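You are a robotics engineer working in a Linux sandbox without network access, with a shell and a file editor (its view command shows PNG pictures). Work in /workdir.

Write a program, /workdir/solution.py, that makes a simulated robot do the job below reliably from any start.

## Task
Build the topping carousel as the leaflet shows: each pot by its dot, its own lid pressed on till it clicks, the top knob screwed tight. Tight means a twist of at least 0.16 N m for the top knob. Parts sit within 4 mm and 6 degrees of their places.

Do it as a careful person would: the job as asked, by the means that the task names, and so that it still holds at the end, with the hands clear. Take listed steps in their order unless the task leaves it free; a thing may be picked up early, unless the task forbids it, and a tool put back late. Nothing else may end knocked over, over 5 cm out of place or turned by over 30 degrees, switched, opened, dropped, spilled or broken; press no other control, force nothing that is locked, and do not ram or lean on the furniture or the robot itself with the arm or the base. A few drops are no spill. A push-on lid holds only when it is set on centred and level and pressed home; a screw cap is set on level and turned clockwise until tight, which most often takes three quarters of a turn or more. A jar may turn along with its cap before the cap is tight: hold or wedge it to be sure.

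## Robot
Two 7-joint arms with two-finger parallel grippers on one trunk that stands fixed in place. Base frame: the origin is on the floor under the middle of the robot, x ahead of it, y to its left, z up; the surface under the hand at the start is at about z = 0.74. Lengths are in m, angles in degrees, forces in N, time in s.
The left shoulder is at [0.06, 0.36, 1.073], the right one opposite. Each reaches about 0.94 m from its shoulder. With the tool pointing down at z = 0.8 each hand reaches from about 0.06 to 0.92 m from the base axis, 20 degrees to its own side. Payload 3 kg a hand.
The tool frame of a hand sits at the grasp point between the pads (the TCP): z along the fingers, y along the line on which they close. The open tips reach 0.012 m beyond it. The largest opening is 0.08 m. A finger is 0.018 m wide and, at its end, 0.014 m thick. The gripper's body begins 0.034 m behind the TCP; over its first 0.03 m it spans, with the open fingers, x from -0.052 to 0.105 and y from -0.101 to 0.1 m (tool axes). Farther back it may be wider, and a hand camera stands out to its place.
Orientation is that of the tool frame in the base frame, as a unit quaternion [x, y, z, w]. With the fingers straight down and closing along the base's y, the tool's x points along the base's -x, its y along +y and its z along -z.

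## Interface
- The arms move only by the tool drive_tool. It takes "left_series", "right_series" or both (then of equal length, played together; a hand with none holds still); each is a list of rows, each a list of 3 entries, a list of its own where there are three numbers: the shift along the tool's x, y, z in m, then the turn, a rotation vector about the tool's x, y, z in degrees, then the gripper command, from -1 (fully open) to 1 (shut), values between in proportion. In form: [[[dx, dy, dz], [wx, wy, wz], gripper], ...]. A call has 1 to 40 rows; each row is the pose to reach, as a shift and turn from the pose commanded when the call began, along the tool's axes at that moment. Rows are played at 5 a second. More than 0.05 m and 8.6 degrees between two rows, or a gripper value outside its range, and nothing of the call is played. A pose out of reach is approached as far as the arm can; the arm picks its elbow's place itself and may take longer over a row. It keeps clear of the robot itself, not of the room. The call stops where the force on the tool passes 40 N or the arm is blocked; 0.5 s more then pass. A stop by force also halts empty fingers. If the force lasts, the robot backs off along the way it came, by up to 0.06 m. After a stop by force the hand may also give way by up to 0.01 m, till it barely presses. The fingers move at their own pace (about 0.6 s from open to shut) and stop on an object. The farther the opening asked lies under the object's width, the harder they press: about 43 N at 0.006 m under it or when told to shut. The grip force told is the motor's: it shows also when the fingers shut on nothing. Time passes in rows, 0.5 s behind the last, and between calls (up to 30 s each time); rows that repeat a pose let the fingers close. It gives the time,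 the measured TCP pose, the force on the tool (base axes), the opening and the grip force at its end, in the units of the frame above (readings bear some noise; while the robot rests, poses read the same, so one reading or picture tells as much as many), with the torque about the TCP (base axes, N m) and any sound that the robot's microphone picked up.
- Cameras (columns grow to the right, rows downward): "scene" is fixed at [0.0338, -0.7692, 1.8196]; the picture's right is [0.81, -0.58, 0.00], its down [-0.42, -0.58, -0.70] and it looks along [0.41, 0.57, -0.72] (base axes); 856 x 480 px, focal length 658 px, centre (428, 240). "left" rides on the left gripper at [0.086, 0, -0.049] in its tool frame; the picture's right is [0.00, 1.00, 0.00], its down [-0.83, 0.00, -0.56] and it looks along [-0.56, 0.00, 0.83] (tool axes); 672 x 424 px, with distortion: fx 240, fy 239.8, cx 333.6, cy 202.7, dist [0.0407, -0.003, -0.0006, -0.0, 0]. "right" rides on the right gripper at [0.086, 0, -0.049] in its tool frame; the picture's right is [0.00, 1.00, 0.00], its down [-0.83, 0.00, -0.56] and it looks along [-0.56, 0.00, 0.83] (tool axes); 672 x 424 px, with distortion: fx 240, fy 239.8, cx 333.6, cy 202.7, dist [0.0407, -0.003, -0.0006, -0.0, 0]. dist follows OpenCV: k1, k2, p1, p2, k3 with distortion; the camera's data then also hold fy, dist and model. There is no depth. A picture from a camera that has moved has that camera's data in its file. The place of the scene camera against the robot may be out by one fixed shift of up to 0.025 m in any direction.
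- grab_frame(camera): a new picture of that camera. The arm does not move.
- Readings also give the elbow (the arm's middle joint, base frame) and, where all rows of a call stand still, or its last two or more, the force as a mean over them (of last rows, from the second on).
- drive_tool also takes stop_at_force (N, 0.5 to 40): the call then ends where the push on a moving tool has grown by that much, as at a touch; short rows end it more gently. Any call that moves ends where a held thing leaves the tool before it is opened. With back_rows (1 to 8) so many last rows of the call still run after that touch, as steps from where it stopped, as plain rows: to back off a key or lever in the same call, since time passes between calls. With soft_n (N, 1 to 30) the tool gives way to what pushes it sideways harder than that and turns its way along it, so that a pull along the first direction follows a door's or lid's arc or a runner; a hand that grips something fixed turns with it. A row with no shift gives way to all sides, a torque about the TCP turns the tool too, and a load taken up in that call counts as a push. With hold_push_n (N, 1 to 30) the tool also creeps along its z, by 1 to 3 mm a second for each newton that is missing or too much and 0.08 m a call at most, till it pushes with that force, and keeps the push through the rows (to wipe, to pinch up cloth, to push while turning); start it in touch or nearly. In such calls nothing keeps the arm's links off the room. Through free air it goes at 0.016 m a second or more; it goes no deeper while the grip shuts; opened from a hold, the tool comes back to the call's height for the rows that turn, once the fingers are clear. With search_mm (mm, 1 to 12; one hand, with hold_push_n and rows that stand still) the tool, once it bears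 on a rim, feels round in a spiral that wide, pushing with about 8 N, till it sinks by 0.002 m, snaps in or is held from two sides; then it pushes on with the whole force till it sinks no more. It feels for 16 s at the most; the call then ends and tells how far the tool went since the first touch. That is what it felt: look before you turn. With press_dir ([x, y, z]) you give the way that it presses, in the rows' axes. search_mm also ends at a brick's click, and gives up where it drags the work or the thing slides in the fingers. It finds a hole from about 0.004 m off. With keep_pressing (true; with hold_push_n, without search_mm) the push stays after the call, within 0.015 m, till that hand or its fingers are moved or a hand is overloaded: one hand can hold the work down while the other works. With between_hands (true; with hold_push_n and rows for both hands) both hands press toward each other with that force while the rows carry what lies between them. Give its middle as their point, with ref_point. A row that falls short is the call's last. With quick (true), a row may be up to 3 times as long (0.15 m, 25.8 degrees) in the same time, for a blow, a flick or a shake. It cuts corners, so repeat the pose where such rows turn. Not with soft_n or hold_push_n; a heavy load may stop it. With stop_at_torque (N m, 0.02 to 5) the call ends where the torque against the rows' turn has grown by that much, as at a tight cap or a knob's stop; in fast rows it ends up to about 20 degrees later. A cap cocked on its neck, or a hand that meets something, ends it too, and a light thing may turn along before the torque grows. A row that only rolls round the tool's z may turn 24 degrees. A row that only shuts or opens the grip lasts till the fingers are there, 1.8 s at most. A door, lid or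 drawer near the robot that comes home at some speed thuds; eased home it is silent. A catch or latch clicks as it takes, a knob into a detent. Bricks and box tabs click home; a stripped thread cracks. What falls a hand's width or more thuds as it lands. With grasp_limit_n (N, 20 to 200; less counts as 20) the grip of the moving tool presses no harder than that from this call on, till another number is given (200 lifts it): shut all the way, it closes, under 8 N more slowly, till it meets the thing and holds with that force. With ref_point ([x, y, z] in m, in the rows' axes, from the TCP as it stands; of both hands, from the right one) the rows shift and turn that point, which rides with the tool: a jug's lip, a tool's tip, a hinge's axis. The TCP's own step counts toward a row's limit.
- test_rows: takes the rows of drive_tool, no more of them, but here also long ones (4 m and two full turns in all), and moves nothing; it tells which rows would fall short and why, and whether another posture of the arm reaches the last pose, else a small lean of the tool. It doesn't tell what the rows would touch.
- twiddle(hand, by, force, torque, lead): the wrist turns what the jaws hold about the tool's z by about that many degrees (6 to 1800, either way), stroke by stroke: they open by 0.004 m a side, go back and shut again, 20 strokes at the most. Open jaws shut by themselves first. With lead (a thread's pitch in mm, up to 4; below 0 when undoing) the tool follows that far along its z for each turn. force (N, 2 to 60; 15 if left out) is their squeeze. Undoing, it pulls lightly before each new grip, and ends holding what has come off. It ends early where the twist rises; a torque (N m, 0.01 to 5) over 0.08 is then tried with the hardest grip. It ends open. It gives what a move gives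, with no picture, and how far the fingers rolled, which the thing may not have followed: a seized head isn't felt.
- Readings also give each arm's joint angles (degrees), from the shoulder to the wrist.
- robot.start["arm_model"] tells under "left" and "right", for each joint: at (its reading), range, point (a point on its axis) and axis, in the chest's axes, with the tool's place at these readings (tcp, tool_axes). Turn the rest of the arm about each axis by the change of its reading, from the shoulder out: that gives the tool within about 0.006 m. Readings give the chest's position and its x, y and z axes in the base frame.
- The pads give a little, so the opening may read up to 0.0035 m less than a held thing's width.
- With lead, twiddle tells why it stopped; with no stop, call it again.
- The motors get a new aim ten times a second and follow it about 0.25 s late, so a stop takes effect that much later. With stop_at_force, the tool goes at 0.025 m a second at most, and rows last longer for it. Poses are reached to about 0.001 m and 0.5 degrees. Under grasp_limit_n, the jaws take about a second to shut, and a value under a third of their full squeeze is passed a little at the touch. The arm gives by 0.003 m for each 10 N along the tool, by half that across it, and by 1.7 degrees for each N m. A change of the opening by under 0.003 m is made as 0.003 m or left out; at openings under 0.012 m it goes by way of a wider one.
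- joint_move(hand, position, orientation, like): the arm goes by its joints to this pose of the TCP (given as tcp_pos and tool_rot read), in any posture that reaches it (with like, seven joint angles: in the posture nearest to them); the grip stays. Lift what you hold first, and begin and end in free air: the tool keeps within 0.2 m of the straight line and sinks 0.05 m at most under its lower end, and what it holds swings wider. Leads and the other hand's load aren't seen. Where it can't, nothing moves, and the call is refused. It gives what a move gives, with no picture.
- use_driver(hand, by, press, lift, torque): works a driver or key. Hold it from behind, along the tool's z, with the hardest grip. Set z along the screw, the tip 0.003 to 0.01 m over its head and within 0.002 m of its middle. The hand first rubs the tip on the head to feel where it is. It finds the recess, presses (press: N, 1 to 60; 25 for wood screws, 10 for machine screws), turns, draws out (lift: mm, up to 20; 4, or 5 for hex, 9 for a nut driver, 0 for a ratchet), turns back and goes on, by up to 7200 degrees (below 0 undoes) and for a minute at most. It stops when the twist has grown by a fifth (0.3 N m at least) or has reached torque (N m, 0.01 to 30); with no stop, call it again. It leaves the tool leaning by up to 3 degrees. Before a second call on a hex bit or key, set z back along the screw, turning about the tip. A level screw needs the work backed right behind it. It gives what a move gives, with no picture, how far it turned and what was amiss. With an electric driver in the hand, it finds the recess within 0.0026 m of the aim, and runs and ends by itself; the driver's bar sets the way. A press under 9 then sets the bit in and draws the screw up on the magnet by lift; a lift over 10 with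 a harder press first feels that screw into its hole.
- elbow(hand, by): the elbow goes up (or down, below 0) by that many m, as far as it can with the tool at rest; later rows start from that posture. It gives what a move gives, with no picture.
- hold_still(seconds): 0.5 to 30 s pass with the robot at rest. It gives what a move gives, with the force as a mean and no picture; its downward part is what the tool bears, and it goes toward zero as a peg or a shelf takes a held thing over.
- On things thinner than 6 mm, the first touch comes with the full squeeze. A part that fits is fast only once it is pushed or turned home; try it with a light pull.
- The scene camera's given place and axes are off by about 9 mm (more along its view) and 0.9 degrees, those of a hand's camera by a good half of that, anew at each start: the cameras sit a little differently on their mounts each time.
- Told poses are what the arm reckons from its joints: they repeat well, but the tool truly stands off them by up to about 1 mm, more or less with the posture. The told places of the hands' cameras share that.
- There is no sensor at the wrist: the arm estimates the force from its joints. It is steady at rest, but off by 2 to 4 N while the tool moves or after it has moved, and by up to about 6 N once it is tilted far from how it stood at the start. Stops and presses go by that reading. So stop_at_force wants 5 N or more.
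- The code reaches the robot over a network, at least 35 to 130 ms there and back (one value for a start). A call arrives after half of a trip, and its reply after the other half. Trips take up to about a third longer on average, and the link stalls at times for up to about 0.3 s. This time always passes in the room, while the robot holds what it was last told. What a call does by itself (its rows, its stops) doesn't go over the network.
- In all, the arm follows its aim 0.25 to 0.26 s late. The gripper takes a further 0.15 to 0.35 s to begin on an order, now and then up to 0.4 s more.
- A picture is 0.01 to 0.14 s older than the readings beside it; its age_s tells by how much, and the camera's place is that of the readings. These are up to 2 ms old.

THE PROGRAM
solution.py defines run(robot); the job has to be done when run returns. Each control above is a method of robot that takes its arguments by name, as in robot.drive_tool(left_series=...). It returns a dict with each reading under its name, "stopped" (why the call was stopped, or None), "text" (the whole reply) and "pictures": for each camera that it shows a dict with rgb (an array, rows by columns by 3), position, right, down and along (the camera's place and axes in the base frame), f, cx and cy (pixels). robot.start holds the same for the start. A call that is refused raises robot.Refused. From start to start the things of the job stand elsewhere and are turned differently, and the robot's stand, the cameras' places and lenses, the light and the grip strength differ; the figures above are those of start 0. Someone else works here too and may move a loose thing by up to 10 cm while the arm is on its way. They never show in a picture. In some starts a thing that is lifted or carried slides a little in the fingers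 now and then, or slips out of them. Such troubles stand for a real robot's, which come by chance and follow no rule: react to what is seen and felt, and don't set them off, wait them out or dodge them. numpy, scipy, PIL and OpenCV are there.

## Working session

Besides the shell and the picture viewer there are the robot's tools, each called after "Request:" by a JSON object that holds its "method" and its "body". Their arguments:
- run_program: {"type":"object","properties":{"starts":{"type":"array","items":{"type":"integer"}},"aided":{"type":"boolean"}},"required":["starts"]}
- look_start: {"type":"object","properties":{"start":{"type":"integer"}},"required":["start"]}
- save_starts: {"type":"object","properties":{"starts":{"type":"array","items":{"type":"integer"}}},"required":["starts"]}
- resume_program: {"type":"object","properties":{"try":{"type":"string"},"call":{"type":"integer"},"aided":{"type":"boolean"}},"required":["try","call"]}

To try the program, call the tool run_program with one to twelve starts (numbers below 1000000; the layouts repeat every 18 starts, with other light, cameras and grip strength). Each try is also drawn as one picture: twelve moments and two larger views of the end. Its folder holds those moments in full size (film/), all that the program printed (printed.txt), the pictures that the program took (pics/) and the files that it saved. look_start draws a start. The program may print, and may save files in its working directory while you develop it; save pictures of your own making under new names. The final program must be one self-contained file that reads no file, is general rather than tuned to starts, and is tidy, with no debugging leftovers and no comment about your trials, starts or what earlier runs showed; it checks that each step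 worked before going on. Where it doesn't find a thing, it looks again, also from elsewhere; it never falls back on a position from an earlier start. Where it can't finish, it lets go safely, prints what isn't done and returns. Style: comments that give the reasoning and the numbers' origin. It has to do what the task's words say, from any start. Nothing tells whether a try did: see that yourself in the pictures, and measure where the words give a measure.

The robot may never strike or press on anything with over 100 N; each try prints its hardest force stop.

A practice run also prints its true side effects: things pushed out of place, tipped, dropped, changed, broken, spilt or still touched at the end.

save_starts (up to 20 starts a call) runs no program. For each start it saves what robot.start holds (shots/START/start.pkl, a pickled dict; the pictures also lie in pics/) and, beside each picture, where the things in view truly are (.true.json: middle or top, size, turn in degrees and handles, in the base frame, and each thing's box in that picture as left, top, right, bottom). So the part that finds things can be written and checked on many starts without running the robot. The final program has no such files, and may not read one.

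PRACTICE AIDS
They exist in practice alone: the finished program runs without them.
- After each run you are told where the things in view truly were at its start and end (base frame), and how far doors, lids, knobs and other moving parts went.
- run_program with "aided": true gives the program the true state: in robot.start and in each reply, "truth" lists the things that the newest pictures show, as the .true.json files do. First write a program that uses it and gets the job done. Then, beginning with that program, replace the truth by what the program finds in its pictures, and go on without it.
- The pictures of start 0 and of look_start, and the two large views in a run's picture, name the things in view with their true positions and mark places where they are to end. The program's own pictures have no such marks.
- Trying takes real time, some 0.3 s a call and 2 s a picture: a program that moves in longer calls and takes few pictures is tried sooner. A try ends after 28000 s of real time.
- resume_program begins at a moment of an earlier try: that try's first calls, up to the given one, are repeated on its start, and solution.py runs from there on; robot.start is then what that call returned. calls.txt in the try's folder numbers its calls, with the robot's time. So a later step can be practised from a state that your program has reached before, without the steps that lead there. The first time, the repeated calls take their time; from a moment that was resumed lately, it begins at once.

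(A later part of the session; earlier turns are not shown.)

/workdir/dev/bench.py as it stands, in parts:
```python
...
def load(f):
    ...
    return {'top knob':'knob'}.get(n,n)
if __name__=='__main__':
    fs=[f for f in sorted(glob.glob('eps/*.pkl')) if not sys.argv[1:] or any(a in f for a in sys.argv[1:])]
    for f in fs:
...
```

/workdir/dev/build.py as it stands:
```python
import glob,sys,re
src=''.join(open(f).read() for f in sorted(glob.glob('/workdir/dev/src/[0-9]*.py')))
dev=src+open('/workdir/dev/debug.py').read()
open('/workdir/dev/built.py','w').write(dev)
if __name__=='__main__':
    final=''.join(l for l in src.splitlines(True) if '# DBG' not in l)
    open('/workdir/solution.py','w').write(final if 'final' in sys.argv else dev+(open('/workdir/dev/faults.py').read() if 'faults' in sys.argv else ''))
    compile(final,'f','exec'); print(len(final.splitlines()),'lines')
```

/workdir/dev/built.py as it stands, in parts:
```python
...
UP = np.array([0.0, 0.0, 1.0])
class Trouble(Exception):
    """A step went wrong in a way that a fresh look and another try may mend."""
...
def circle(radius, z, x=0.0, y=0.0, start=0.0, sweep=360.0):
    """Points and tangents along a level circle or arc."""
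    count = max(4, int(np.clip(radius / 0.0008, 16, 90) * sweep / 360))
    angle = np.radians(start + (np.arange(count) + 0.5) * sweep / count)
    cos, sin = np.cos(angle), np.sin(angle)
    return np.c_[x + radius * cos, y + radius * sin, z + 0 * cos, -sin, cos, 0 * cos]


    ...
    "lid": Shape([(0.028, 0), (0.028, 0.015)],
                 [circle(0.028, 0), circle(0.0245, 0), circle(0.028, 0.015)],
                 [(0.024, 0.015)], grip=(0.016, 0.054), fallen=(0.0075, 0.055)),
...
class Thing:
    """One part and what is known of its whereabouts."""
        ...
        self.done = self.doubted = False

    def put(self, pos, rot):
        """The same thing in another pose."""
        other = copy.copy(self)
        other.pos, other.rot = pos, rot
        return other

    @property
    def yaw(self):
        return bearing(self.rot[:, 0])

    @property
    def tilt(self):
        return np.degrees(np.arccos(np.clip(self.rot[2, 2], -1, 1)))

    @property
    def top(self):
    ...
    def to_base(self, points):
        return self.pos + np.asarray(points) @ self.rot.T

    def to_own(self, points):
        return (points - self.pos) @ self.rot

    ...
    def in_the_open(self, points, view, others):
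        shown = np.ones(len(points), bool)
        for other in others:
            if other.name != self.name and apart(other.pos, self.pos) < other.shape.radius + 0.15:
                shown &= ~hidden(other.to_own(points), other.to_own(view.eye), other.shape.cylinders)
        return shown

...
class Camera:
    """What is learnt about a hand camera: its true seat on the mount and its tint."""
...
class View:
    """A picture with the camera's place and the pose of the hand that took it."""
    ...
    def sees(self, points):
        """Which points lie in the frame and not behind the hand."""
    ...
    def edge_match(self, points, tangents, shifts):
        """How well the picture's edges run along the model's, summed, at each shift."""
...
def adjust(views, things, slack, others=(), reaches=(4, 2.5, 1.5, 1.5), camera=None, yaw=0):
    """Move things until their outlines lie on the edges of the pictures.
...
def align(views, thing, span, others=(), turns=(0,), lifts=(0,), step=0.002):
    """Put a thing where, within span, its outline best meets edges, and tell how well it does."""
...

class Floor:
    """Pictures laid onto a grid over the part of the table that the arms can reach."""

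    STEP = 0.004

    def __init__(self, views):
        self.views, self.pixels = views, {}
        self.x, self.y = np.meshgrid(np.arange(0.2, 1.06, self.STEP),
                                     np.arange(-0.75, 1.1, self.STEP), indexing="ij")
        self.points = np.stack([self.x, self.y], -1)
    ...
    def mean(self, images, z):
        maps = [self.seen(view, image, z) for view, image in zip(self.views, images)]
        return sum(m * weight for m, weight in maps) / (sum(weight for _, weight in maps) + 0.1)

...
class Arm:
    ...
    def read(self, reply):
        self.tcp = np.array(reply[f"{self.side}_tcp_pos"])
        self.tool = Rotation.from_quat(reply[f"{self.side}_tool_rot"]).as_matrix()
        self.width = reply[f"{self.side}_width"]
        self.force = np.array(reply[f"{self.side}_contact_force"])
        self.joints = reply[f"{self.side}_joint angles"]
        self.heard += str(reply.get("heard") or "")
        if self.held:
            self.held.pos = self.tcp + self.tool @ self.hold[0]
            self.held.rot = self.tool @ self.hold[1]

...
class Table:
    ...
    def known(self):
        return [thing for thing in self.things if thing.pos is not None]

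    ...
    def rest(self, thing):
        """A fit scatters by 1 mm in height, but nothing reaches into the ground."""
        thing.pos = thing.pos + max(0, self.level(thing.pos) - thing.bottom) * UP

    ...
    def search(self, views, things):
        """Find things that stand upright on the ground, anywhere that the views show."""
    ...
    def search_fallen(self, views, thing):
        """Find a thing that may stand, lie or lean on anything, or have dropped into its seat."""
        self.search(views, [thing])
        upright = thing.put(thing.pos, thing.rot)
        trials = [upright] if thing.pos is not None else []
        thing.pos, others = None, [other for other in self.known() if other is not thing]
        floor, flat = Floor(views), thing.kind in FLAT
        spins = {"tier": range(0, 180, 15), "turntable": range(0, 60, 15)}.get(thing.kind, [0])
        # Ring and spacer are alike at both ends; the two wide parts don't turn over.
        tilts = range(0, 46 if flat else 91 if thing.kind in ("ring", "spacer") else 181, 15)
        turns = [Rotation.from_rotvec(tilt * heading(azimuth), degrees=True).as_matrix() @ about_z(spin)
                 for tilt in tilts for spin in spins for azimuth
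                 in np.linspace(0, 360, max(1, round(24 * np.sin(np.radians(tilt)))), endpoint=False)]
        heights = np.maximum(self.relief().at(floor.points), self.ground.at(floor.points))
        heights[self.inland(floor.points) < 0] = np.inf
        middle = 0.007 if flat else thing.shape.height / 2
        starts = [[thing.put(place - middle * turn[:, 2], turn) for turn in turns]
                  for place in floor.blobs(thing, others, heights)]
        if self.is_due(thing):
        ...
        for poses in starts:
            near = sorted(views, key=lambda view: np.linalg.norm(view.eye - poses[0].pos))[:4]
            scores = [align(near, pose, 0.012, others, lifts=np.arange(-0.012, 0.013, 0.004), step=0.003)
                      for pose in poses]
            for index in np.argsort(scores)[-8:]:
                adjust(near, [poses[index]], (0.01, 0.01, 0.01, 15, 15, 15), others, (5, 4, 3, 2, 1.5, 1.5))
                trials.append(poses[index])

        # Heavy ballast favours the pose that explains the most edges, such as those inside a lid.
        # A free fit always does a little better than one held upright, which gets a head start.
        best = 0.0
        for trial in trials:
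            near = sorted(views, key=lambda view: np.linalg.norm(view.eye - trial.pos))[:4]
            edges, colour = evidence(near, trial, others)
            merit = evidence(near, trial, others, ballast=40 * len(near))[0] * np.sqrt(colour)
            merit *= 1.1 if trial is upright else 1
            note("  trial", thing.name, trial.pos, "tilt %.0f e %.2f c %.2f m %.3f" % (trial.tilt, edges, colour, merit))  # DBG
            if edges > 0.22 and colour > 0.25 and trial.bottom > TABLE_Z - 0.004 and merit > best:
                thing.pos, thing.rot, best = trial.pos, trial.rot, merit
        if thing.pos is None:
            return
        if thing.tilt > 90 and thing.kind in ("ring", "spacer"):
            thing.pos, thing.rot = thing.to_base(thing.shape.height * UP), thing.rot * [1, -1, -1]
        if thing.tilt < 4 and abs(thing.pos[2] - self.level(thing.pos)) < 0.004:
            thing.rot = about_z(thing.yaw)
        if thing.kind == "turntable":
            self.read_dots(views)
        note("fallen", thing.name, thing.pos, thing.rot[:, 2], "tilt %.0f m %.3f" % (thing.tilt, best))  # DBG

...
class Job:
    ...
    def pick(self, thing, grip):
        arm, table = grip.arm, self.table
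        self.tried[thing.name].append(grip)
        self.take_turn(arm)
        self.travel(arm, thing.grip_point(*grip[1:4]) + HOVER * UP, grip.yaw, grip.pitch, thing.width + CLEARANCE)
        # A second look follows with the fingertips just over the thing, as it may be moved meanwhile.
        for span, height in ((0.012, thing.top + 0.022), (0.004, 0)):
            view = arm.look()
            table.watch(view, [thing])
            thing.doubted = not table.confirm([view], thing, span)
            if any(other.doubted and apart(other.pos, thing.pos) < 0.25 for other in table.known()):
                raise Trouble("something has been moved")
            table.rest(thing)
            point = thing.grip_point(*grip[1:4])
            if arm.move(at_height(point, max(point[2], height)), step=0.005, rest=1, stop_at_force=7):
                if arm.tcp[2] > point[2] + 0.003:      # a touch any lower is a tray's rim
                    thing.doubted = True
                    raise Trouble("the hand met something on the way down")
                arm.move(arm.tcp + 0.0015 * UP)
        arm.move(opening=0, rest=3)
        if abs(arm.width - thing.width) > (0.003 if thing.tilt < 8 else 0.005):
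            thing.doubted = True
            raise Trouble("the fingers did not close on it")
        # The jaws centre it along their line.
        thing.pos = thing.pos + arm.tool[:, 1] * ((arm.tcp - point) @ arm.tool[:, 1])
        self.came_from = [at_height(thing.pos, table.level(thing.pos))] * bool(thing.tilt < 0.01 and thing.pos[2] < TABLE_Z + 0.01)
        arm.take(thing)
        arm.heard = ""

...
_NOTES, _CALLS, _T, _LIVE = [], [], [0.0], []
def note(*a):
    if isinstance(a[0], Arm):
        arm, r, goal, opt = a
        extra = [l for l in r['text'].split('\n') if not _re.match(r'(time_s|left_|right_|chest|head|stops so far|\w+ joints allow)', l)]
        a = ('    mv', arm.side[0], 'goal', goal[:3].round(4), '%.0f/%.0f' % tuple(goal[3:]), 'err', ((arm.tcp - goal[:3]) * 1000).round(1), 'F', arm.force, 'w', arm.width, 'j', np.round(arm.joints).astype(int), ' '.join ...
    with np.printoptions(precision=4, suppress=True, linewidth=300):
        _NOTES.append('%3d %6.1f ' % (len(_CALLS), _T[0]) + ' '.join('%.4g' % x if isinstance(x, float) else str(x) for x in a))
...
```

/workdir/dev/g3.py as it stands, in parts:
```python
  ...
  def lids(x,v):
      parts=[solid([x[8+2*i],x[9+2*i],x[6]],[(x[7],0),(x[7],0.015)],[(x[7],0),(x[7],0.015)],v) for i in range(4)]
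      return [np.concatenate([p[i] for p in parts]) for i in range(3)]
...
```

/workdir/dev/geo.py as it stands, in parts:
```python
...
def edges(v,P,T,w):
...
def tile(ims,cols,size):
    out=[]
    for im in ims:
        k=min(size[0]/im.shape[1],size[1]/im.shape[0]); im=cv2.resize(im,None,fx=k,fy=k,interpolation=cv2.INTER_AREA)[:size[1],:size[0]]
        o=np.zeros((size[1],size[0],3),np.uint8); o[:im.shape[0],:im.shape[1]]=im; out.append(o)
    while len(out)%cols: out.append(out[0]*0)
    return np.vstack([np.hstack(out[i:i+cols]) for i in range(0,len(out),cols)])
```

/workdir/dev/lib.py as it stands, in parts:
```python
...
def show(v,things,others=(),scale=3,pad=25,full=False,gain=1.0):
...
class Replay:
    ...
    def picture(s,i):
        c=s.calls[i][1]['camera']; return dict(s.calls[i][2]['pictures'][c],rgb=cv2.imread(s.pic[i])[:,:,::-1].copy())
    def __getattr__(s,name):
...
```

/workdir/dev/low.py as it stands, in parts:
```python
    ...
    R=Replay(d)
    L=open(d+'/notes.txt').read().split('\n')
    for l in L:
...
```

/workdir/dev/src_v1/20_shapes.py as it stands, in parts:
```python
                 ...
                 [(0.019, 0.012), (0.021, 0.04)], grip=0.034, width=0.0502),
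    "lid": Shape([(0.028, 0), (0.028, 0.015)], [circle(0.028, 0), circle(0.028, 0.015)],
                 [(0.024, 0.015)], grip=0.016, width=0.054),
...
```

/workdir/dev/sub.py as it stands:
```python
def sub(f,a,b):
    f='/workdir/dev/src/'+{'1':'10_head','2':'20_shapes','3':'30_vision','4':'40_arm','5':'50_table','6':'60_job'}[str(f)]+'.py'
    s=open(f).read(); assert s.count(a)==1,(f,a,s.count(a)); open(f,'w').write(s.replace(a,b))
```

```bash
cd /workdir/dev; python3 build.py; cat > l2.py <<'E'
from bench import *
for f in sorted(glob.glob('eps/*.pkl')):
    st=pickle.load(gzip.open(f,'rb'))
    if 'lid' not in st['name'] or st['old'][0] is None: continue
    st,tb,views,tr=load(f); th=tb[st['name']].put(*st['old'])
    print(os.path.basename(f),st['name'],'tilt %.0f'%th.tilt,tr and tr['tilt'])
    for v in views:
        eye=th.to_own(v.eye); z=0 if eye[2]<0.0075 else 0.015
        face=abs(eye[2]-z)/np.linalg.norm(eye)
        out=[]
        for r in np.arange(0.019,0.0265,0.001):
            c=circle(r,z); P,T=th.to_base(c[:,:3]),c[:,3:]@th.rot.T; k=v.sees(P)
            out.append(v.edge_match(P[k],T[k],np.zeros((1,3)))[0]/k.sum() if k.sum()>5 else 0)
        print('    ','open' if z==0 else 'top ','face %.2f'%face,np.round(out,2))
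E
python3 l2.py
```

```text
1811 lines
024_start10_168.pkl yellow lid tilt 0 None
     top  face 0.90 [-0.06 -0.07 -0.08 -0.05  0.1   0.45  0.78  0.92]
     top  face 0.87 [0.03 0.05 0.11 0.24 0.42 0.63 0.8  0.9 ]
     top  face 0.87 [-0.08 -0.08 -0.06  0.04  0.22  0.48  0.75  0.88]
024_start11_261.pkl red lid tilt 0 180
     top  face 0.85 [0.46 0.34 0.27 0.49 0.72 0.75 0.68 0.72]
     top  face 0.81 [0.19 0.15 0.37 0.62 0.73 0.75 0.79 0.84]
     top  face 0.87 [0.39 0.29 0.31 0.53 0.72 0.79 0.73 0.79]
024_start12_212.pkl yellow lid tilt 0 None
     top  face 0.83 [0.02 0.06 0.14 0.31 0.51 0.7  0.85 0.93]
     top  face 0.88 [0.11 0.07 0.03 0.1  0.36 0.64 0.84 0.94]
     top  face 0.94 [0.02 0.02 0.03 0.11 0.32 0.62 0.85 0.94]
024_start12_230.pkl yellow lid tilt 0 None
     top  face 0.89 [0.01 0.02 0.02 0.09 0.29 0.58 0.8  0.91]
     top  face 0.88 [0.03 0.04 0.09 0.17 0.33 0.48 0.6  0.67]
     top  face 0.90 [0.02 0.02 0.02 0.04 0.16 0.33 0.52 0.61]
024_start14_164.pkl yellow lid tilt 0 None
     top  face 0.90 [-0.09 -0.09 -0.08  0.03  0.32  0.65  0.85  0.93]
     top  face 0.88 [0.04 0.08 0.17 0.34 0.57 0.76 0.88 0.93]
     top  face 0.89 [-0.11 -0.13 -0.13 -0.02  0.2   0.52  0.75  0.87]
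024_start14_281.pkl red lid tilt 0 0
     top  face 0.88 [0.2  0.28 0.33 0.4  0.48 0.61 0.74 0.8 ]
     top  face 0.92 [0.03 0.08 0.1  0.18 0.36 0.57 0.74 0.83]
     top  face 0.91 [-0.01 -0.01  0.01  0.07  0.25  0.51  0.71  0.82]
024_start15_288.pkl yellow lid tilt 0 None
     top  face 0.88 [-0.02 -0.02 -0.    0.1   0.33  0.66  0.88  0.96]
     top  face 0.93 [-0.    0.02  0.02  0.08  0.27  0.63  0.88  0.97]
     top  face 0.91 [-0.03 -0.04 -0.01  0.04  0.27  0.64  0.89  0.97]
024_start15_319.pkl purple lid tilt 0 None
     top  face 0.81 [0.02 0.01 0.01 0.04 0.11 0.26 0.48 0.69]
     top  face 0.91 [0.03 0.02 0.01 0.04 0.1  0.24 0.45 0.68]
     top  face 0.95 [-0.01 -0.01  0.01  0.01  0.05  0.19  0.41  0.61]
024_start15_423.pkl red lid tilt 0 7
     top  face 0.90 [-0.   -0.01  0.02  0.1   0.29  0.58  0.8   0.9 ]
     top  face 0.94 [-0.06 -0.07 -0.09 -0.06  0.05  0.34  0.7   0.87]
     top  face 0.87 [0.02 0.01 0.02 0.05 0.15 0.36 0.61 0.78]
024_start9_165.pkl yellow lid tilt 0 None
     top  face 0.85 [0.01 0.03 0.11 0.28 0.51 0.73 0.9  0.96]
     top  face 0.85 [0.03 0.06 0.14 0.3  0.51 0.73 0.88 0.95]
     top  face 0.91 [-0.    0.02  0.07  0.18  0.39  0.68  0.89  0.96]
024_start9_232.pkl green lid tilt 0 0
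     top  face 0.83 [0.01 0.02 0.05 0.09 0.2  0.4  0.6  0.72]
     top  face 0.92 [0.09 0.11 0.11 0.11 0.19 0.37 0.62 0.77]
     top  face 0.94 [0.02 0.02 0.04 0.06 0.13 0.25 0.47 0.69]
027_start19_161.pkl yellow lid tilt 179 None
     open face 0.83 [0.05 0.14 0.32 0.53 0.72 0.83 0.89 0.91]
     open face 0.92 [0.04 0.05 0.1  0.25 0.52 0.75 0.85 0.85]
     open face 1.00 [-0.    0.02  0.08  0.21  0.43  0.71  0.89  0.97]
027_start19_181.pkl yellow lid tilt 95 None
     open face 0.01 [0.95 0.95 0.94 0.93 0.91 0.88 0.84 0.79]
     top  face 0.19 [0.63 0.68 0.69 0.66 0.63 0.63 0.63 0.57]
     open face 0.13 [0.54 0.52 0.49 0.47 0.47 0.46 0.45 0.42]
027_start19_199.pkl yellow lid tilt 179 None
     open face 0.93 [0.31 0.31 0.51 0.77 0.91 0.93 0.9  0.89]
     open face 0.96 [0.39 0.25 0.42 0.77 0.9  0.9  0.88 0.88]
     open face 0.95 [0.26 0.17 0.42 0.77 0.89 0.93 0.87 0.83]
027_start19_219.pkl yellow lid tilt 91 None
     top  face 0.21 [0.58 0.59 0.62 0.62 0.62 0.59 0.53 0.5 ]
     top  face 0.23 [0.56 0.57 0.64 0.67 0.69 0.67 0.64 0.59]
     open face 0.17 [0.6  0.6  0.61 0.6  0.61 0.6  0.61 0.61]
```

```bash
cd /workdir/dev; cat > l3.py <<'E'
from lib import *
import re
def nums(s): return np.array([float(x) for x in re.findall(r'-?\d+\.?\d*(?:e-?\d+)?',s)])
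def cameras(R,lines):
    cams={}
    for side in('left','right'):
        l=[l for l in lines if f' seat {side} ' in l][-1]; a,b=re.findall(r'\[([^\]]*)\]',l)[:2]
        i=next(i for i in R.pic if R.calls[i][1]['camera']==side)
        st=R.start; c=Camera(st['pictures'][side],np.array(st[side+'_tcp_pos']),Rotation.from_quat(st[side+'_tool_rot']).as_matrix())
        c.shift=nums(a)/1000; c.turn=Rotation.from_rotvec(nums(b),degrees=True).as_matrix(); c.doubt=0.0005; cams[side]=c
    return cams
def view_at(R,cams,i):
    side=R.calls[i][1]['camera']
    w=next(R.calls[j][2][side+'_width'] for j in range(i,-1,-1) if side+'_width' in R.calls[j][2])
    return View(R.picture(i),cams[side],w)
def picks(d,kind):
    R=Replay(d); lines=open(d+'/notes.txt').read().splitlines(); cams=cameras(R,lines)
    for k,l in enumerate(lines):
        m=re.match(r' *(\d+) +\S+ confirm (\S+ )?%s \[([^\]]*)\].* tilt (\S+) e (\S+)'%kind,l)
        if m and k+1<len(lines) and ' mv ' in lines[k-1] and 'stop_at' not in lines[k-1] and 'stop_at_f=7' in lines[k+1] and float(m[5])>0.22:
            t=Thing(kind,(m[2] or '').strip()); t.pos=nums(m[3])
            yield int(m[1]),view_at(R,cams,int(m[1])-1),t,float(m[4])
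if __name__=='__main__':
    out=[]
    for d in sorted(glob.glob('/workdir/runs/02[0-47]_*')):
        if not os.path.exists(d+'/notes.txt'): continue
        try:
            for call,v,t,tilt in picks(d,'lid'):
                if tilt>3: continue
                row=[]
                for r in np.arange(0.019,0.0265,0.001):
                    c=circle(r,0.015); P,T=t.to_base(c[:,:3]),c[:,3:]; k=v.sees(P)
                    row.append(v.edge_match(P[k],T[k],np.zeros((1,3)))[0]/max(k.sum(),1))
                im=show(v,[t],scale=1,pad=5); out.append((os.path.basename(d),call,t.colour,np.array(row),im))
        except Exception as e: print(d,e)
    pickle.dump(out,open('/tmp/lids.pkl','wb'))
    out.sort(key=lambda o:-o[3][4]); print(len(out))
    for o in out[:45]: print(*o[:3],o[3].round(2))
    cv2.imwrite('m.png',tile([o[4] for o in out[:48]],12,130))
E
python3 l3.py
```

```text
177
027_start19 337 yellow [0.26 0.38 0.49 0.57 0.67 0.92 0.93 0.79]
027_start19 438 yellow [0.39 0.43 0.5  0.58 0.66 0.89 0.82 0.84]
027_start19 237 yellow [0.41 0.44 0.44 0.53 0.65 0.9  0.86 0.85]
027_start19 388 yellow [0.42 0.48 0.54 0.63 0.62 0.88 0.87 0.85]
027_start19 493 yellow [0.44 0.53 0.57 0.62 0.6  0.91 0.84 0.84]
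027_start19 543 yellow [0.23 0.33 0.4  0.49 0.6  0.9  0.95 0.8 ]
024_start11 425 red [0.23 0.27 0.34 0.47 0.57 0.81 0.76 0.7 ]
024_start11 691 red [0.27 0.31 0.35 0.44 0.56 0.74 0.81 0.66]
024_start11 478 red [0.25 0.26 0.29 0.39 0.55 0.84 0.85 0.72]
027_start19 287 yellow [0.2  0.27 0.33 0.39 0.55 0.88 0.96 0.8 ]
024_start11 584 red [0.17 0.18 0.24 0.39 0.54 0.84 0.84 0.64]
024_start11 638 red [0.17 0.18 0.25 0.38 0.53 0.83 0.84 0.62]
024_start11 319 red [0.22 0.26 0.31 0.41 0.53 0.73 0.83 0.68]
024_start11 797 red [0.25 0.23 0.27 0.39 0.53 0.73 0.8  0.63]
024_start11 531 red [0.23 0.24 0.28 0.38 0.52 0.71 0.87 0.67]
024_start11 744 red [0.27 0.28 0.28 0.36 0.52 0.83 0.85 0.68]
024_start11 266 red [0.23 0.25 0.29 0.38 0.52 0.78 0.85 0.7 ]
024_start11 372 red [0.24 0.23 0.27 0.38 0.5  0.8  0.81 0.6 ]
023_start4 233 orange [0.21 0.21 0.21 0.19 0.19 0.19 0.35 0.79]
024_start12 319 red [0.17 0.22 0.18 0.15 0.15 0.17 0.3  0.63]
021_start7 287 red [-0.   -0.    0.03  0.08  0.14  0.16  0.2   0.55]
024_start14 264 red [0.11 0.1  0.13 0.13 0.12 0.18 0.45 0.76]
023_start6 269 red [0.01 0.02 0.03 0.02 0.11 0.14 0.18 0.44]
021_start1 318 red [0.01 0.01 0.01 0.04 0.1  0.15 0.25 0.57]
024_start10 171 yellow [0.01 0.01 0.   0.04 0.09 0.11 0.13 0.41]
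024_start12 235 yellow [0.07 0.09 0.08 0.1  0.07 0.06 0.17 0.55]
021_start3 259 red [-0.04 -0.02 -0.    0.03  0.05  0.15  0.3   0.58]
027_start23 152 yellow [-0.03 -0.03 -0.02  0.01  0.05  0.11  0.25  0.59]
027_start20 258 red [0.03 0.06 0.06 0.06 0.05 0.07 0.15 0.43]
024_start15 428 red [-0.04  0.   -0.03 -0.02  0.05  0.14  0.36  0.52]
021_start0 340 orange [ 0.01 -0.    0.    0.01  0.03  0.11  0.39  0.83]
024_start12 268 orange [0.03 0.02 0.02 0.02 0.03 0.09 0.32 0.73]
021_start7 215 orange [0.02 0.01 0.02 0.03 0.03 0.11 0.34 0.61]
023_start0 240 orange [0.   0.01 0.01 0.02 0.03 0.1  0.37 0.81]
024_start15 407 red [-0.06 -0.04 -0.04  0.    0.03  0.06  0.21  0.52]
027_start22 198 orange [-0.03 -0.01  0.01  0.03  0.03  0.05  0.2   0.58]
024_start10 248 white [0.05 0.05 0.03 0.02 0.03 0.03 0.09 0.55]
024_start14 199 orange [0.01 0.   0.01 0.   0.02 0.1  0.35 0.84]
024_start14 230 green [-0.03 -0.04 -0.04 -0.04  0.02  0.08  0.22  0.7 ]
024_start9 301 white [0.03 0.03 0.03 0.02 0.02 0.   0.14 0.66]
021_start13 241 green [-0.01 -0.03 -0.03 -0.01  0.02  0.05  0.07  0.57]
024_start10 204 orange [0.01 0.02 0.01 0.01 0.02 0.05 0.25 0.58]
021_start1 213 yellow [-0.   -0.   -0.    0.    0.02  0.07  0.22  0.71]
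021_start8 231 orange [0.   0.01 0.03 0.02 0.02 0.04 0.16 0.41]
021_start0 356 green [ 0.01  0.    0.01 -0.01  0.02  0.    0.1   0.37]Traceback (most recent call last):
  File "/workdir/dev/l3.py", line 39, in <module>
    cv2.imwrite('m.png',tile([o[4] for o in out[:48]],12,130))
                        ~~~~^^^^^^^^^^^^^^^^^^^^^^^^^^^^^^^^^
  File "/workdir/dev/geo.py", line 75, in tile
    k=min(size[0]/im.shape[1],size[1]/im.shape[0]); im=cv2.resize(im,None,fx=k,fy=k,interpolation=cv2.INTER_AREA)[:size[1],:size[0]]
          ~~~~^^^
TypeError: 'int' object is not subscriptable
```

```bash
cd /workdir/dev; cat > /tmp/e2.py <<'E'
from sub import sub
sub(2,'''[circle(0.028, 0), circle(0.0245, 0), circle(0.028, 0.015)]''','''[circle(0.028, 0), circle(0.028, 0.015)]''')
sub(2,'''    @property
    def yaw(self):''','''    def turn_over(self):
        self.pos, self.rot = self.to_base(self.shape.height * UP), self.rot * [1, -1, -1]

    @property
    def yaw(self):''')
sub(3,'''class Floor:
    """Pictures laid''','''def shows_other_face(view, lid, others):
    """Whether a close view shows that a lid lies the other way round than was thought.

    Only its open face has an inner edge. That matches by 0.75 or more, a closed face by under 0.2.
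    """
    eye = lid.to_own(view.eye)
    edge = circle(0.024, lid.shape.height * (eye[2] > 0))
    points, tangents = lid.to_base(edge[:, :3]), edge[:, 3:] @ lid.rot.T
    shown = view.sees(points) & lid.in_the_open(points, view, others)
    if shown.mean() < 0.5 or abs(eye[2]) < 0.4 * np.linalg.norm(eye):      # too little of it shows
        return False
    match = view.edge_match(points[shown], tangents[shown], np.zeros((1, 3)))[0] / shown.sum()
    note("face", lid.name, "eye %.2f match %.2f" % (eye[2] / np.linalg.norm(eye), match))  # DBG
    return (match > 0.45) == (eye[2] > 0)


class Floor:
    """Pictures laid''')
sub(5,'''        # Ring and spacer are alike at both ends; the two wide parts don't turn over.
        tilts = range(0, 46 if flat else 91 if thing.kind in ("ring", "spacer") else 181, 15)
''','''        # From afar, three kinds look alike at both ends. The two wide parts don't turn over.
        alike = thing.kind in ("ring", "lid", "spacer")
        tilts = range(0, 46 if flat else 91 if alike else 181, 15)
''')
sub(5,'''        if thing.tilt > 90 and thing.kind in ("ring", "spacer"):
            thing.pos, thing.rot = thing.to_base(thing.shape.height * UP), thing.rot * [1, -1, -1]
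''','''        if thing.tilt > 90 and alike:
            thing.turn_over()
''')
sub(5,'''        # Heavy ballast favours the pose that explains the most edges, such as those inside a lid.
''','''        # Heavy ballast favours the pose that explains the most edges.
''')
sub(5,'''merit *= 1.1 if trial is upright else 1''','''merit *= 1.15 if trial is upright else 1''')
sub(6,'''                raise Trouble("something has been moved")
            table.rest(thing)
''','''                raise Trouble("something has been moved")
            if height and thing.kind == "lid" and shows_other_face(view, thing, table.known()):
                thing.turn_over()
                raise Trouble("it lies the other way round")
            table.rest(thing)
''')
E
PYTHONPATH=. python3 /tmp/e2.py; python3 build.py; cat > l4.py <<'E'
from l3 import *
d='/workdir/runs/027_start19'; R=Replay(d); lines=open(d+'/notes.txt').read().splitlines(); cams=cameras(R,lines)
import gzip
ims=[]
for ep in (161,181,199,219):
    st=pickle.load(gzip.open(f'eps/027_start19_{ep}.pkl','rb')); t=Thing('lid','yellow').put(*st['old'])
    i=min(i for i in R.pic if i>=ep); v=view_at(R,cams,i)
    align([v],t,0.012); adjust([v],[t],(0.004,0.004,0.003,4,4,4))
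    print(ep,i,shows_other_face(v,t,[]),built._NOTES[-1:]); ims.append(show(v,[t],scale=2))
cv2.imwrite('m.png',tile(ims,4,(330,330)))
E
python3 l4.py
```

```text
1833 lines
161 165 True ['  0    0.0 face yellow lid eye -0.71 match 0.07']
181 182 True ['  0    0.0 face yellow lid eye 0.71 match 0.63']
199 202 False ['  0    0.0 face yellow lid eye -0.64 match 0.71']
219 223 False ['  0    0.0 face yellow lid eye -0.64 match 0.71']
```

View /workdir/dev/m.png

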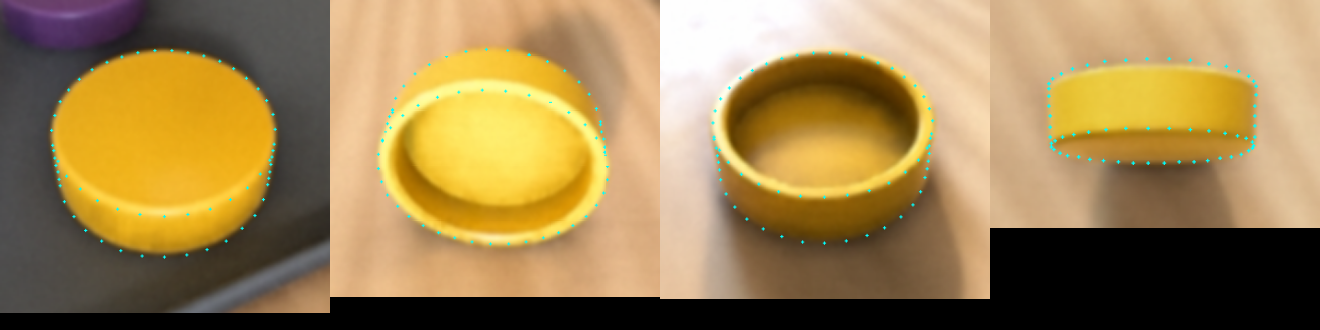

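```bash
cd /workdir/dev; cat > /tmp/e3.py <<'E'
from sub import sub
sub(2,'''[circle(0.028, 0), circle(0.028, 0.015)]''','''[circle(0.028, 0), circle(0.024, 0), circle(0.028, 0.015)]''')
sub(5,'''        self.search(views, [thing])
        upright = thing.put(thing.pos, thing.rot)
''','''        # From afar, three kinds look alike at both ends. A lid most likely faces as it did before.
        alike = thing.kind in ("ring", "lid", "spacer")
        facing = thing.rot[:, 2] + UP / 2 if thing.kind == "lid" else UP
        self.search(views, [thing])
        upright = thing.put(thing.pos, thing.rot)
''')
sub(5,'''        # From afar, three kinds look alike at both ends. The two wide parts don't turn over.
        alike = thing.kind in ("ring", "lid", "spacer")
        tilts = range(0, 46 if flat else 91 if alike else 181, 15)
''','''        tilts = range(0, 46 if flat else 91 if alike else 181, 15)     # the wide parts don't turn over
''')
sub(5,'''        if thing.tilt > 90 and alike:
''','''        if alike and thing.rot[:, 2] @ facing < 0:
''')
E
PYTHONPATH=. python3 /tmp/e3.py; python3 build.py
```

```text
1834 lines
```

Request:
{"method": "run_program", "body": {"starts": [19,24,25,26,27,28], "aided": true}}

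```text
start 19: the program ran to its end; ended at 1012 s after 377 calls; force stops 1, the hardest at 40 N; side effects: none; picture: runs/028_start19/film.png
truly, at the start (base frame, m): marble foot middle [0.68, 0.301, 0.829], turned -93.0 degrees; bearing ring middle [0.658, 0.8, 0.746], turned 101.0 degrees; turntable middle [0.656, 0.558, 0.764], turned -90.0 degrees; salsa pot middle [0.653, 0.006, 0.765], turned -90.0 degrees; sour cream pot middle [0.735, 0.088, 0.765], turned -90.0 degrees; guacamole pot middle [0.571, 0.088, 0.765], turned -90.0 degrees; cheese dip pot middle [0.735, 0.006, 0.765], turned -90.0 degrees; pickled onion pot middle [0.642, 0.089, 0.765], turned -168.0 degrees; sweet corn pot middle [0.571, 0.006, 0.765], turned -90.0 degrees; spacer column middle [0.842, 0.797, 0.77], turned 137.0 degrees; bottle tier middle [0.823, 0.54, 0.759], turned -90.0 degrees; red sauce bottle middle [0.805, 0.065, 0.789], turned 134.0 degrees; green sauce bottle middle [0.619, -0.255, 0.785], turned 40.0 degrees; red lid middle [0.571, -0.158, 0.751], turned -90.0 degrees; white lid middle [0.653, -0.076, 0.751], turned -90.0 degrees; green lid middle [0.794, -0.251, 0.747], turned 154.0 degrees
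truly, at the end (base frame, m): turntable middle [0.68, 0.301, 0.796], turned -91.0 degrees; salsa pot middle [0.679, 0.216, 0.802], turned -81.0 degrees; sour cream pot middle [0.754, 0.257, 0.802], turned -31.0 degrees; guacamole pot middle [0.755, 0.344, 0.802], turned -91.0 degrees; cheese dip pot middle [0.681, 0.387, 0.802], turned 141.0 degrees; pickled onion pot middle [0.605, 0.345, 0.802], turned -168.0 degrees; sweet corn pot middle [0.603, 0.26, 0.802], turned -93.0 degrees; spacer column middle [0.68, 0.301, 0.846], turned 47.0 degrees; bottle tier middle [0.68, 0.301, 0.89], turned -92.0 degrees; red sauce bottle middle [0.683, 0.355, 0.925], turned 44.0 degrees; green sauce bottle middle [0.677, 0.246, 0.925], turned 99.0 degrees; red lid middle [0.679, 0.216, 0.82], turned -60.0 degrees; white lid middle [0.754, 0.257, 0.82], turned -88.0 degrees; green lid middle [0.755, 0.344, 0.82], turned 156.0 degrees; orange lid middle [0.681, 0.387, 0.82], turned -77.0 degrees; purple lid middle [0.605, 0.345, 0.82], turned -81.0 degrees
orange lid: stopped in row 1 (left hand): the force on the tool passed its limit at 40 N (the readings are from after the stop); the commanded pose is now the measured one
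The carousel is built.

start 24: the program ran to its end; ended at 1332 s after 419 calls; force stops 0; side effects: none; picture: runs/028_start24/film.png
truly, at the start (base frame, m): marble foot middle [0.668, 0.275, 0.829], turned 17.0 degrees; bearing ring middle [0.814, 0.694, 0.75], turned -92.0 degrees; turntable middle [0.649, 0.56, 0.764], turned -92.0 degrees; salsa pot middle [0.653, 0.006, 0.765], turned -90.0 degrees; sour cream pot middle [0.778, 0.1, 0.765], turned 150.0 degrees; guacamole pot middle [0.571, 0.088, 0.765], turned -90.0 degrees; cheese dip pot middle [0.735, 0.006, 0.765], turned -90.0 degrees; pickled onion pot middle [0.653, 0.088, 0.765], turned -90.0 degrees; sweet corn pot middle [0.571, 0.006, 0.765], turned -90.0 degrees; spacer column middle [0.605, 0.83, 0.77], turned -86.0 degrees; bottle tier middle [0.815, 0.536, 0.759], turned -92.0 degrees; red sauce bottle middle [0.631, -0.139, 0.789], turned -178.0 degrees; green sauce bottle middle [0.871, 0.212, 0.785], turned -59.0 degrees; red lid middle [0.571, -0.158, 0.751], turned -90.0 degrees; white lid middle [0.653, -0.076, 0.751], turned -90.0 degrees; green lid middle [0.814, -0.161, 0.751], turned 98.0 degrees
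truly, at the end (base frame, m): turntable middle [0.668, 0.275, 0.796], turned -95.0 degrees; salsa pot middle [0.66, 0.189, 0.802], turned -115.0 degrees; sour cream pot middle [0.74, 0.226, 0.802], turned 144.0 degrees; guacamole pot middle [0.746, 0.312, 0.802], turned -96.0 degrees; cheese dip pot middle [0.675, 0.361, 0.802], turned -65.0 degrees; pickled onion pot middle [0.597, 0.324, 0.802], turned -96.0 degrees; sweet corn pot middle [0.59, 0.238, 0.802], turned -96.0 degrees; bottle tier middle [0.668, 0.275, 0.89], turned -94.0 degrees; red sauce bottle middle [0.672, 0.327, 0.925], turned -147.0 degrees; green sauce bottle middle [0.663, 0.22, 0.925], turned -45.0 degrees; red lid middle [0.66, 0.189, 0.82], turned -123.0 degrees; white lid middle [0.74, 0.226, 0.82], turned -132.0 degrees; green lid middle [0.746, 0.312, 0.82], turned 97.0 degrees; orange lid middle [0.675, 0.361, 0.82], turned -162.0 degrees; purple lid middle [0.597, 0.324, 0.82], turned 166.0 degrees; yellow lid middle [0.59, 0.238, 0.82], turned -45.0 degrees
yellow lid: it did not click
red bottle: the tier is not in its place
The carousel is built.

start 25: the program ran to its end; ended at 1101 s after 397 calls; force stops 0; side effects: none; picture: runs/028_start25/film.png
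truly, at the start (base frame, m): marble foot middle [0.599, 0.333, 0.829], turned 15.0 degrees; bearing ring middle [0.563, 0.88, 0.746], turned -6.0 degrees; turntable middle [0.606, 0.608, 0.764], turned -90.0 degrees; salsa pot middle [0.597, 0.06, 0.765], turned -91.0 degrees; sour cream pot middle [0.68, 0.141, 0.765], turned -91.0 degrees; guacamole pot middle [0.5, 0.155, 0.765], turned -76.0 degrees; cheese dip pot middle [0.679, 0.059, 0.765], turned -91.0 degrees; pickled onion pot middle [0.598, 0.142, 0.765], turned -91.0 degrees; sweet corn pot middle [0.515, 0.061, 0.765], turned -91.0 degrees; spacer column middle [0.369, 0.795, 0.77], turned -62.0 degrees; bottle tier middle [0.773, 0.59, 0.759], turned -90.0 degrees; red sauce bottle middle [0.777, 0.121, 0.789], turned 117.0 degrees; green sauce bottle middle [0.776, 0.228, 0.785], turned 135.0 degrees; red lid middle [0.513, -0.103, 0.751], turned -91.0 degrees; white lid middle [0.596, -0.022, 0.751], turned -91.0 degrees; green lid middle [0.763, -0.186, 0.747], turned 154.0 degrees
truly, at the end (base frame, m): turntable middle [0.599, 0.333, 0.796], turned -93.0 degrees; sour cream pot middle [0.67, 0.285, 0.802], turned -152.0 degrees; guacamole pot middle [0.676, 0.372, 0.802], turned -80.0 degrees; pickled onion pot middle [0.527, 0.38, 0.802], turned -95.0 degrees; sweet corn pot middle [0.522, 0.294, 0.802], turned -95.0 degrees; bottle tier middle [0.599, 0.333, 0.89], turned -94.0 degrees; red sauce bottle middle [0.602, 0.387, 0.925], turned 116.0 degrees; green sauce bottle middle [0.595, 0.278, 0.925], turned 135.0 degrees; red lid middle [0.594, 0.246, 0.82], turned -51.0 degrees; white lid middle [0.67, 0.285, 0.82], turned -90.0 degrees; green lid middle [0.676, 0.372, 0.82],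 turned 105.0 degrees; orange lid middle [0.604, 0.42, 0.82], turned -53.0 degrees; purple lid middle [0.527, 0.38, 0.82], turned -92.0 degrees; yellow lid middle [0.522, 0.294, 0.82], turned 129.0 degrees; top knob middle [0.599, 0.333, 0.921], turned 29.0 degrees
green lid: it did not go into its seat
The carousel is built.

start 26: the program ran to its end; ended at 1228 s after 448 calls; force stops 0; side effects: none; picture: runs/028_start26/film.png
truly, at the start (base frame, m): marble foot middle [0.682, 0.302, 0.829], turned -89.0 degrees; bearing ring middle [0.644, 0.838, 0.746], turned -174.0 degrees; turntable middle [0.656, 0.558, 0.764], turned -90.0 degrees; salsa pot middle [0.653, 0.006, 0.765], turned -90.0 degrees; sour cream pot middle [0.746, 0.103, 0.765], turned -143.0 degrees; guacamole pot middle [0.408, 0.163, 0.761], turned 165.0 degrees; cheese dip pot middle [0.735, 0.006, 0.765], turned -90.0 degrees; pickled onion pot middle [0.653, 0.088, 0.765], turned -90.0 degrees; sweet corn pot middle [0.571, 0.006, 0.765], turned -90.0 degrees; spacer column middle [0.468, 0.695, 0.77], turned -168.0 degrees; bottle tier middle [0.823, 0.54, 0.759], turned -90.0 degrees; red sauce bottle middle [0.53, 0.275, 0.785], turned -27.0 degrees; green sauce bottle middle [0.913, 0.203, 0.785], turned 117.0 degrees; red lid middle [0.59, -0.297, 0.747], turned -50.0 degrees; white lid middle [0.653, -0.076, 0.751], turned -90.0 degrees; green lid middle [0.735, -0.158, 0.751], turned -90.0 degrees
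truly, at the end (base frame, m): turntable middle [0.682, 0.302, 0.796], turned -87.0 degrees; salsa pot middle [0.687, 0.217, 0.802], turned -90.0 degrees; sour cream pot middle [0.759, 0.264, 0.802], turned -143.0 degrees; guacamole pot middle [0.755, 0.349, 0.802], turned 168.0 degrees; cheese dip pot middle [0.678, 0.389, 0.802], turned -58.0 degrees; pickled onion pot middle [0.606, 0.341, 0.802], turned -88.0 degrees; sweet corn pot middle [0.608, 0.255, 0.802], turned -87.0 degrees; spacer column middle [0.682, 0.302, 0.846], turned -169.0 degrees; bottle tier middle [0.682, 0.302, 0.89], turned -87.0 degrees; red sauce bottle middle [0.679, 0.355, 0.925], turned -27.0 degrees; green sauce bottle middle [0.686, 0.247, 0.925], turned 137.0 degrees; red lid middle [0.687, 0.217, 0.82], turned -51.0 degrees; white lid middle [0.759, 0.264, 0.82], turned -88.0 degrees; green lid middle [0.755, 0.349, 0.82], turned -87.0 degrees; orange lid middle [0.678, 0.389, 0.82], turned -29.0 degrees; purple lid middle [0.606, 0.341, 0.82], turned 148.0 degrees
purple lid: something has been moved
purple lid: something has been moved
purple lid: something has been moved
purple lid: it did not click
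white lid: the white pot is not in its place
The carousel is built.

start 27: the program ran to its end; ended at 928 s after 332 calls; force stops 0; side effects: none; picture: runs/028_start27/film.png
truly, at the start (base frame, m): marble foot middle [0.618, 0.252, 0.829], turned -90.0 degrees; bearing ring middle [0.766, 0.648, 0.75], turned -90.0 degrees; turntable middle [0.606, 0.508, 0.764], turned -90.0 degrees; salsa pot middle [0.603, -0.044, 0.765], turned -90.0 degrees; sour cream pot middle [0.685, 0.038, 0.765], turned -90.0 degrees; guacamole pot middle [0.521, 0.038, 0.765], turned -90.0 degrees; cheese dip pot middle [0.685, -0.044, 0.765], turned -90.0 degrees; pickled onion pot middle [0.603, 0.038, 0.765], turned -90.0 degrees; sweet corn pot middle [0.521, -0.044, 0.765], turned -90.0 degrees; spacer column middle [0.502, 0.705, 0.77], turned -61.0 degrees; bottle tier middle [0.773, 0.49, 0.759], turned -90.0 degrees; red sauce bottle middle [0.756, 0.007, 0.789], turned 22.0 degrees; green sauce bottle middle [0.88, -0.051, 0.785], turned 60.0 degrees; red lid middle [0.66, -0.319, 0.747], turned -135.0 degrees; white lid middle [0.603, -0.126, 0.751], turned -90.0 degrees; green lid middle [0.768, -0.206, 0.751], turned 3.0 degrees
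truly, at the end (base frame, m): turntable middle [0.619, 0.253, 0.796], turned -95.0 degrees; salsa pot middle [0.61, 0.167, 0.802], turned -94.0 degrees; sour cream pot middle [0.689, 0.202, 0.802], turned -135.0 degrees; guacamole pot middle [0.698, 0.288, 0.802], turned -93.0 degrees; cheese dip pot middle [0.626, 0.338, 0.802], turned 138.0 degrees; pickled onion pot middle [0.548, 0.302, 0.802], turned -94.0 degrees; sweet corn pot middle [0.54, 0.217, 0.802], turned -39.0 degrees; spacer column middle [0.619, 0.252, 0.846], turned -61.0 degrees; bottle tier middle [0.619, 0.252, 0.89], turned -97.0 degrees; red sauce bottle middle [0.625, 0.306, 0.925], turned 22.0 degrees; green sauce bottle middle [0.612, 0.197, 0.925], turned 109.0 degrees; red lid middle [0.61, 0.167, 0.82], turned -135.0 degrees; white lid middle [0.689, 0.202, 0.82], turned -90.0 degrees; green lid middle [0.698, 0.288, 0.82], turned 121.0 degrees; orange lid middle [0.626, 0.338, 0.82], turned -40.0 degrees; purple lid middle [0.548, 0.302, 0.82], turned -91.0 degrees
The carousel is built.

start 28: the program ran to its end; ended at 1012 s after 336 calls; force stops 0; side effects: none; picture: runs/028_start28/film.png
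truly, at the start (base frame, m): marble foot middle [0.644, 0.281, 0.829], turned -107.0 degrees; bearing ring middle [0.715, 0.816, 0.746], turned 51.0 degrees; turntable middle [0.654, 0.547, 0.764], turned -90.0 degrees; salsa pot middle [0.661, 0.009, 0.765], turned -89.0 degrees; sour cream pot middle [0.754, 0.101, 0.765], turned -137.0 degrees; guacamole pot middle [0.35, 0.158, 0.761], turned 105.0 degrees; cheese dip pot middle [0.743, 0.01, 0.765], turned -89.0 degrees; pickled onion pot middle [0.66, 0.091, 0.765], turned -89.0 degrees; sweet corn pot middle [0.579, 0.008, 0.765], turned -89.0 degrees; spacer column middle [0.814, 0.778, 0.77], turned 143.0 degrees; bottle tier middle [0.821, 0.529, 0.759], turned -90.0 degrees; red sauce bottle middle [0.599, 0.087, 0.789], turned -1.0 degrees; green sauce bottle middle [0.587, -0.154, 0.789], turned 149.0 degrees; red lid middle [0.551, -0.296, 0.747], turned 118.0 degrees; white lid middle [0.661, -0.073, 0.751], turned -89.0 degrees; green lid middle [0.744, -0.154, 0.751], turned -89.0 degrees
truly, at the end (base frame, m): turntable middle [0.644, 0.282, 0.796], turned -95.0 degrees; sour cream pot middle [0.715, 0.231, 0.802], turned -141.0 degrees; guacamole pot middle [0.723, 0.319, 0.802], turned 101.0 degrees; cheese dip pot middle [0.652, 0.367, 0.802], turned -63.0 degrees; pickled onion pot middle [0.574, 0.332, 0.802], turned -94.0 degrees; sweet corn pot middle [0.566, 0.246, 0.802], turned -93.0 degrees; bottle tier middle [0.644, 0.281, 0.89], turned -95.0 degrees; red sauce bottle middle [0.648, 0.334, 0.925], turned -1.0 degrees; green sauce bottle middle [0.639, 0.227, 0.925], turned 180.0 degrees; red lid middle [0.636, 0.196, 0.82], turned 118.0 degrees; white lid middle [0.715,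 0.231, 0.82], turned -89.0 degrees; green lid middle [0.723, 0.319, 0.82], turned -89.0 degrees; orange lid middle [0.652, 0.367, 0.82], turned -50.0 degrees; purple lid middle [0.574, 0.332, 0.82], turned -91.0 degrees; yellow lid middle [0.566, 0.246, 0.82], turned 8.0 degrees; top knob middle [0.644, 0.281, 0.921], turned 81.0 degrees
The carousel is built.
```

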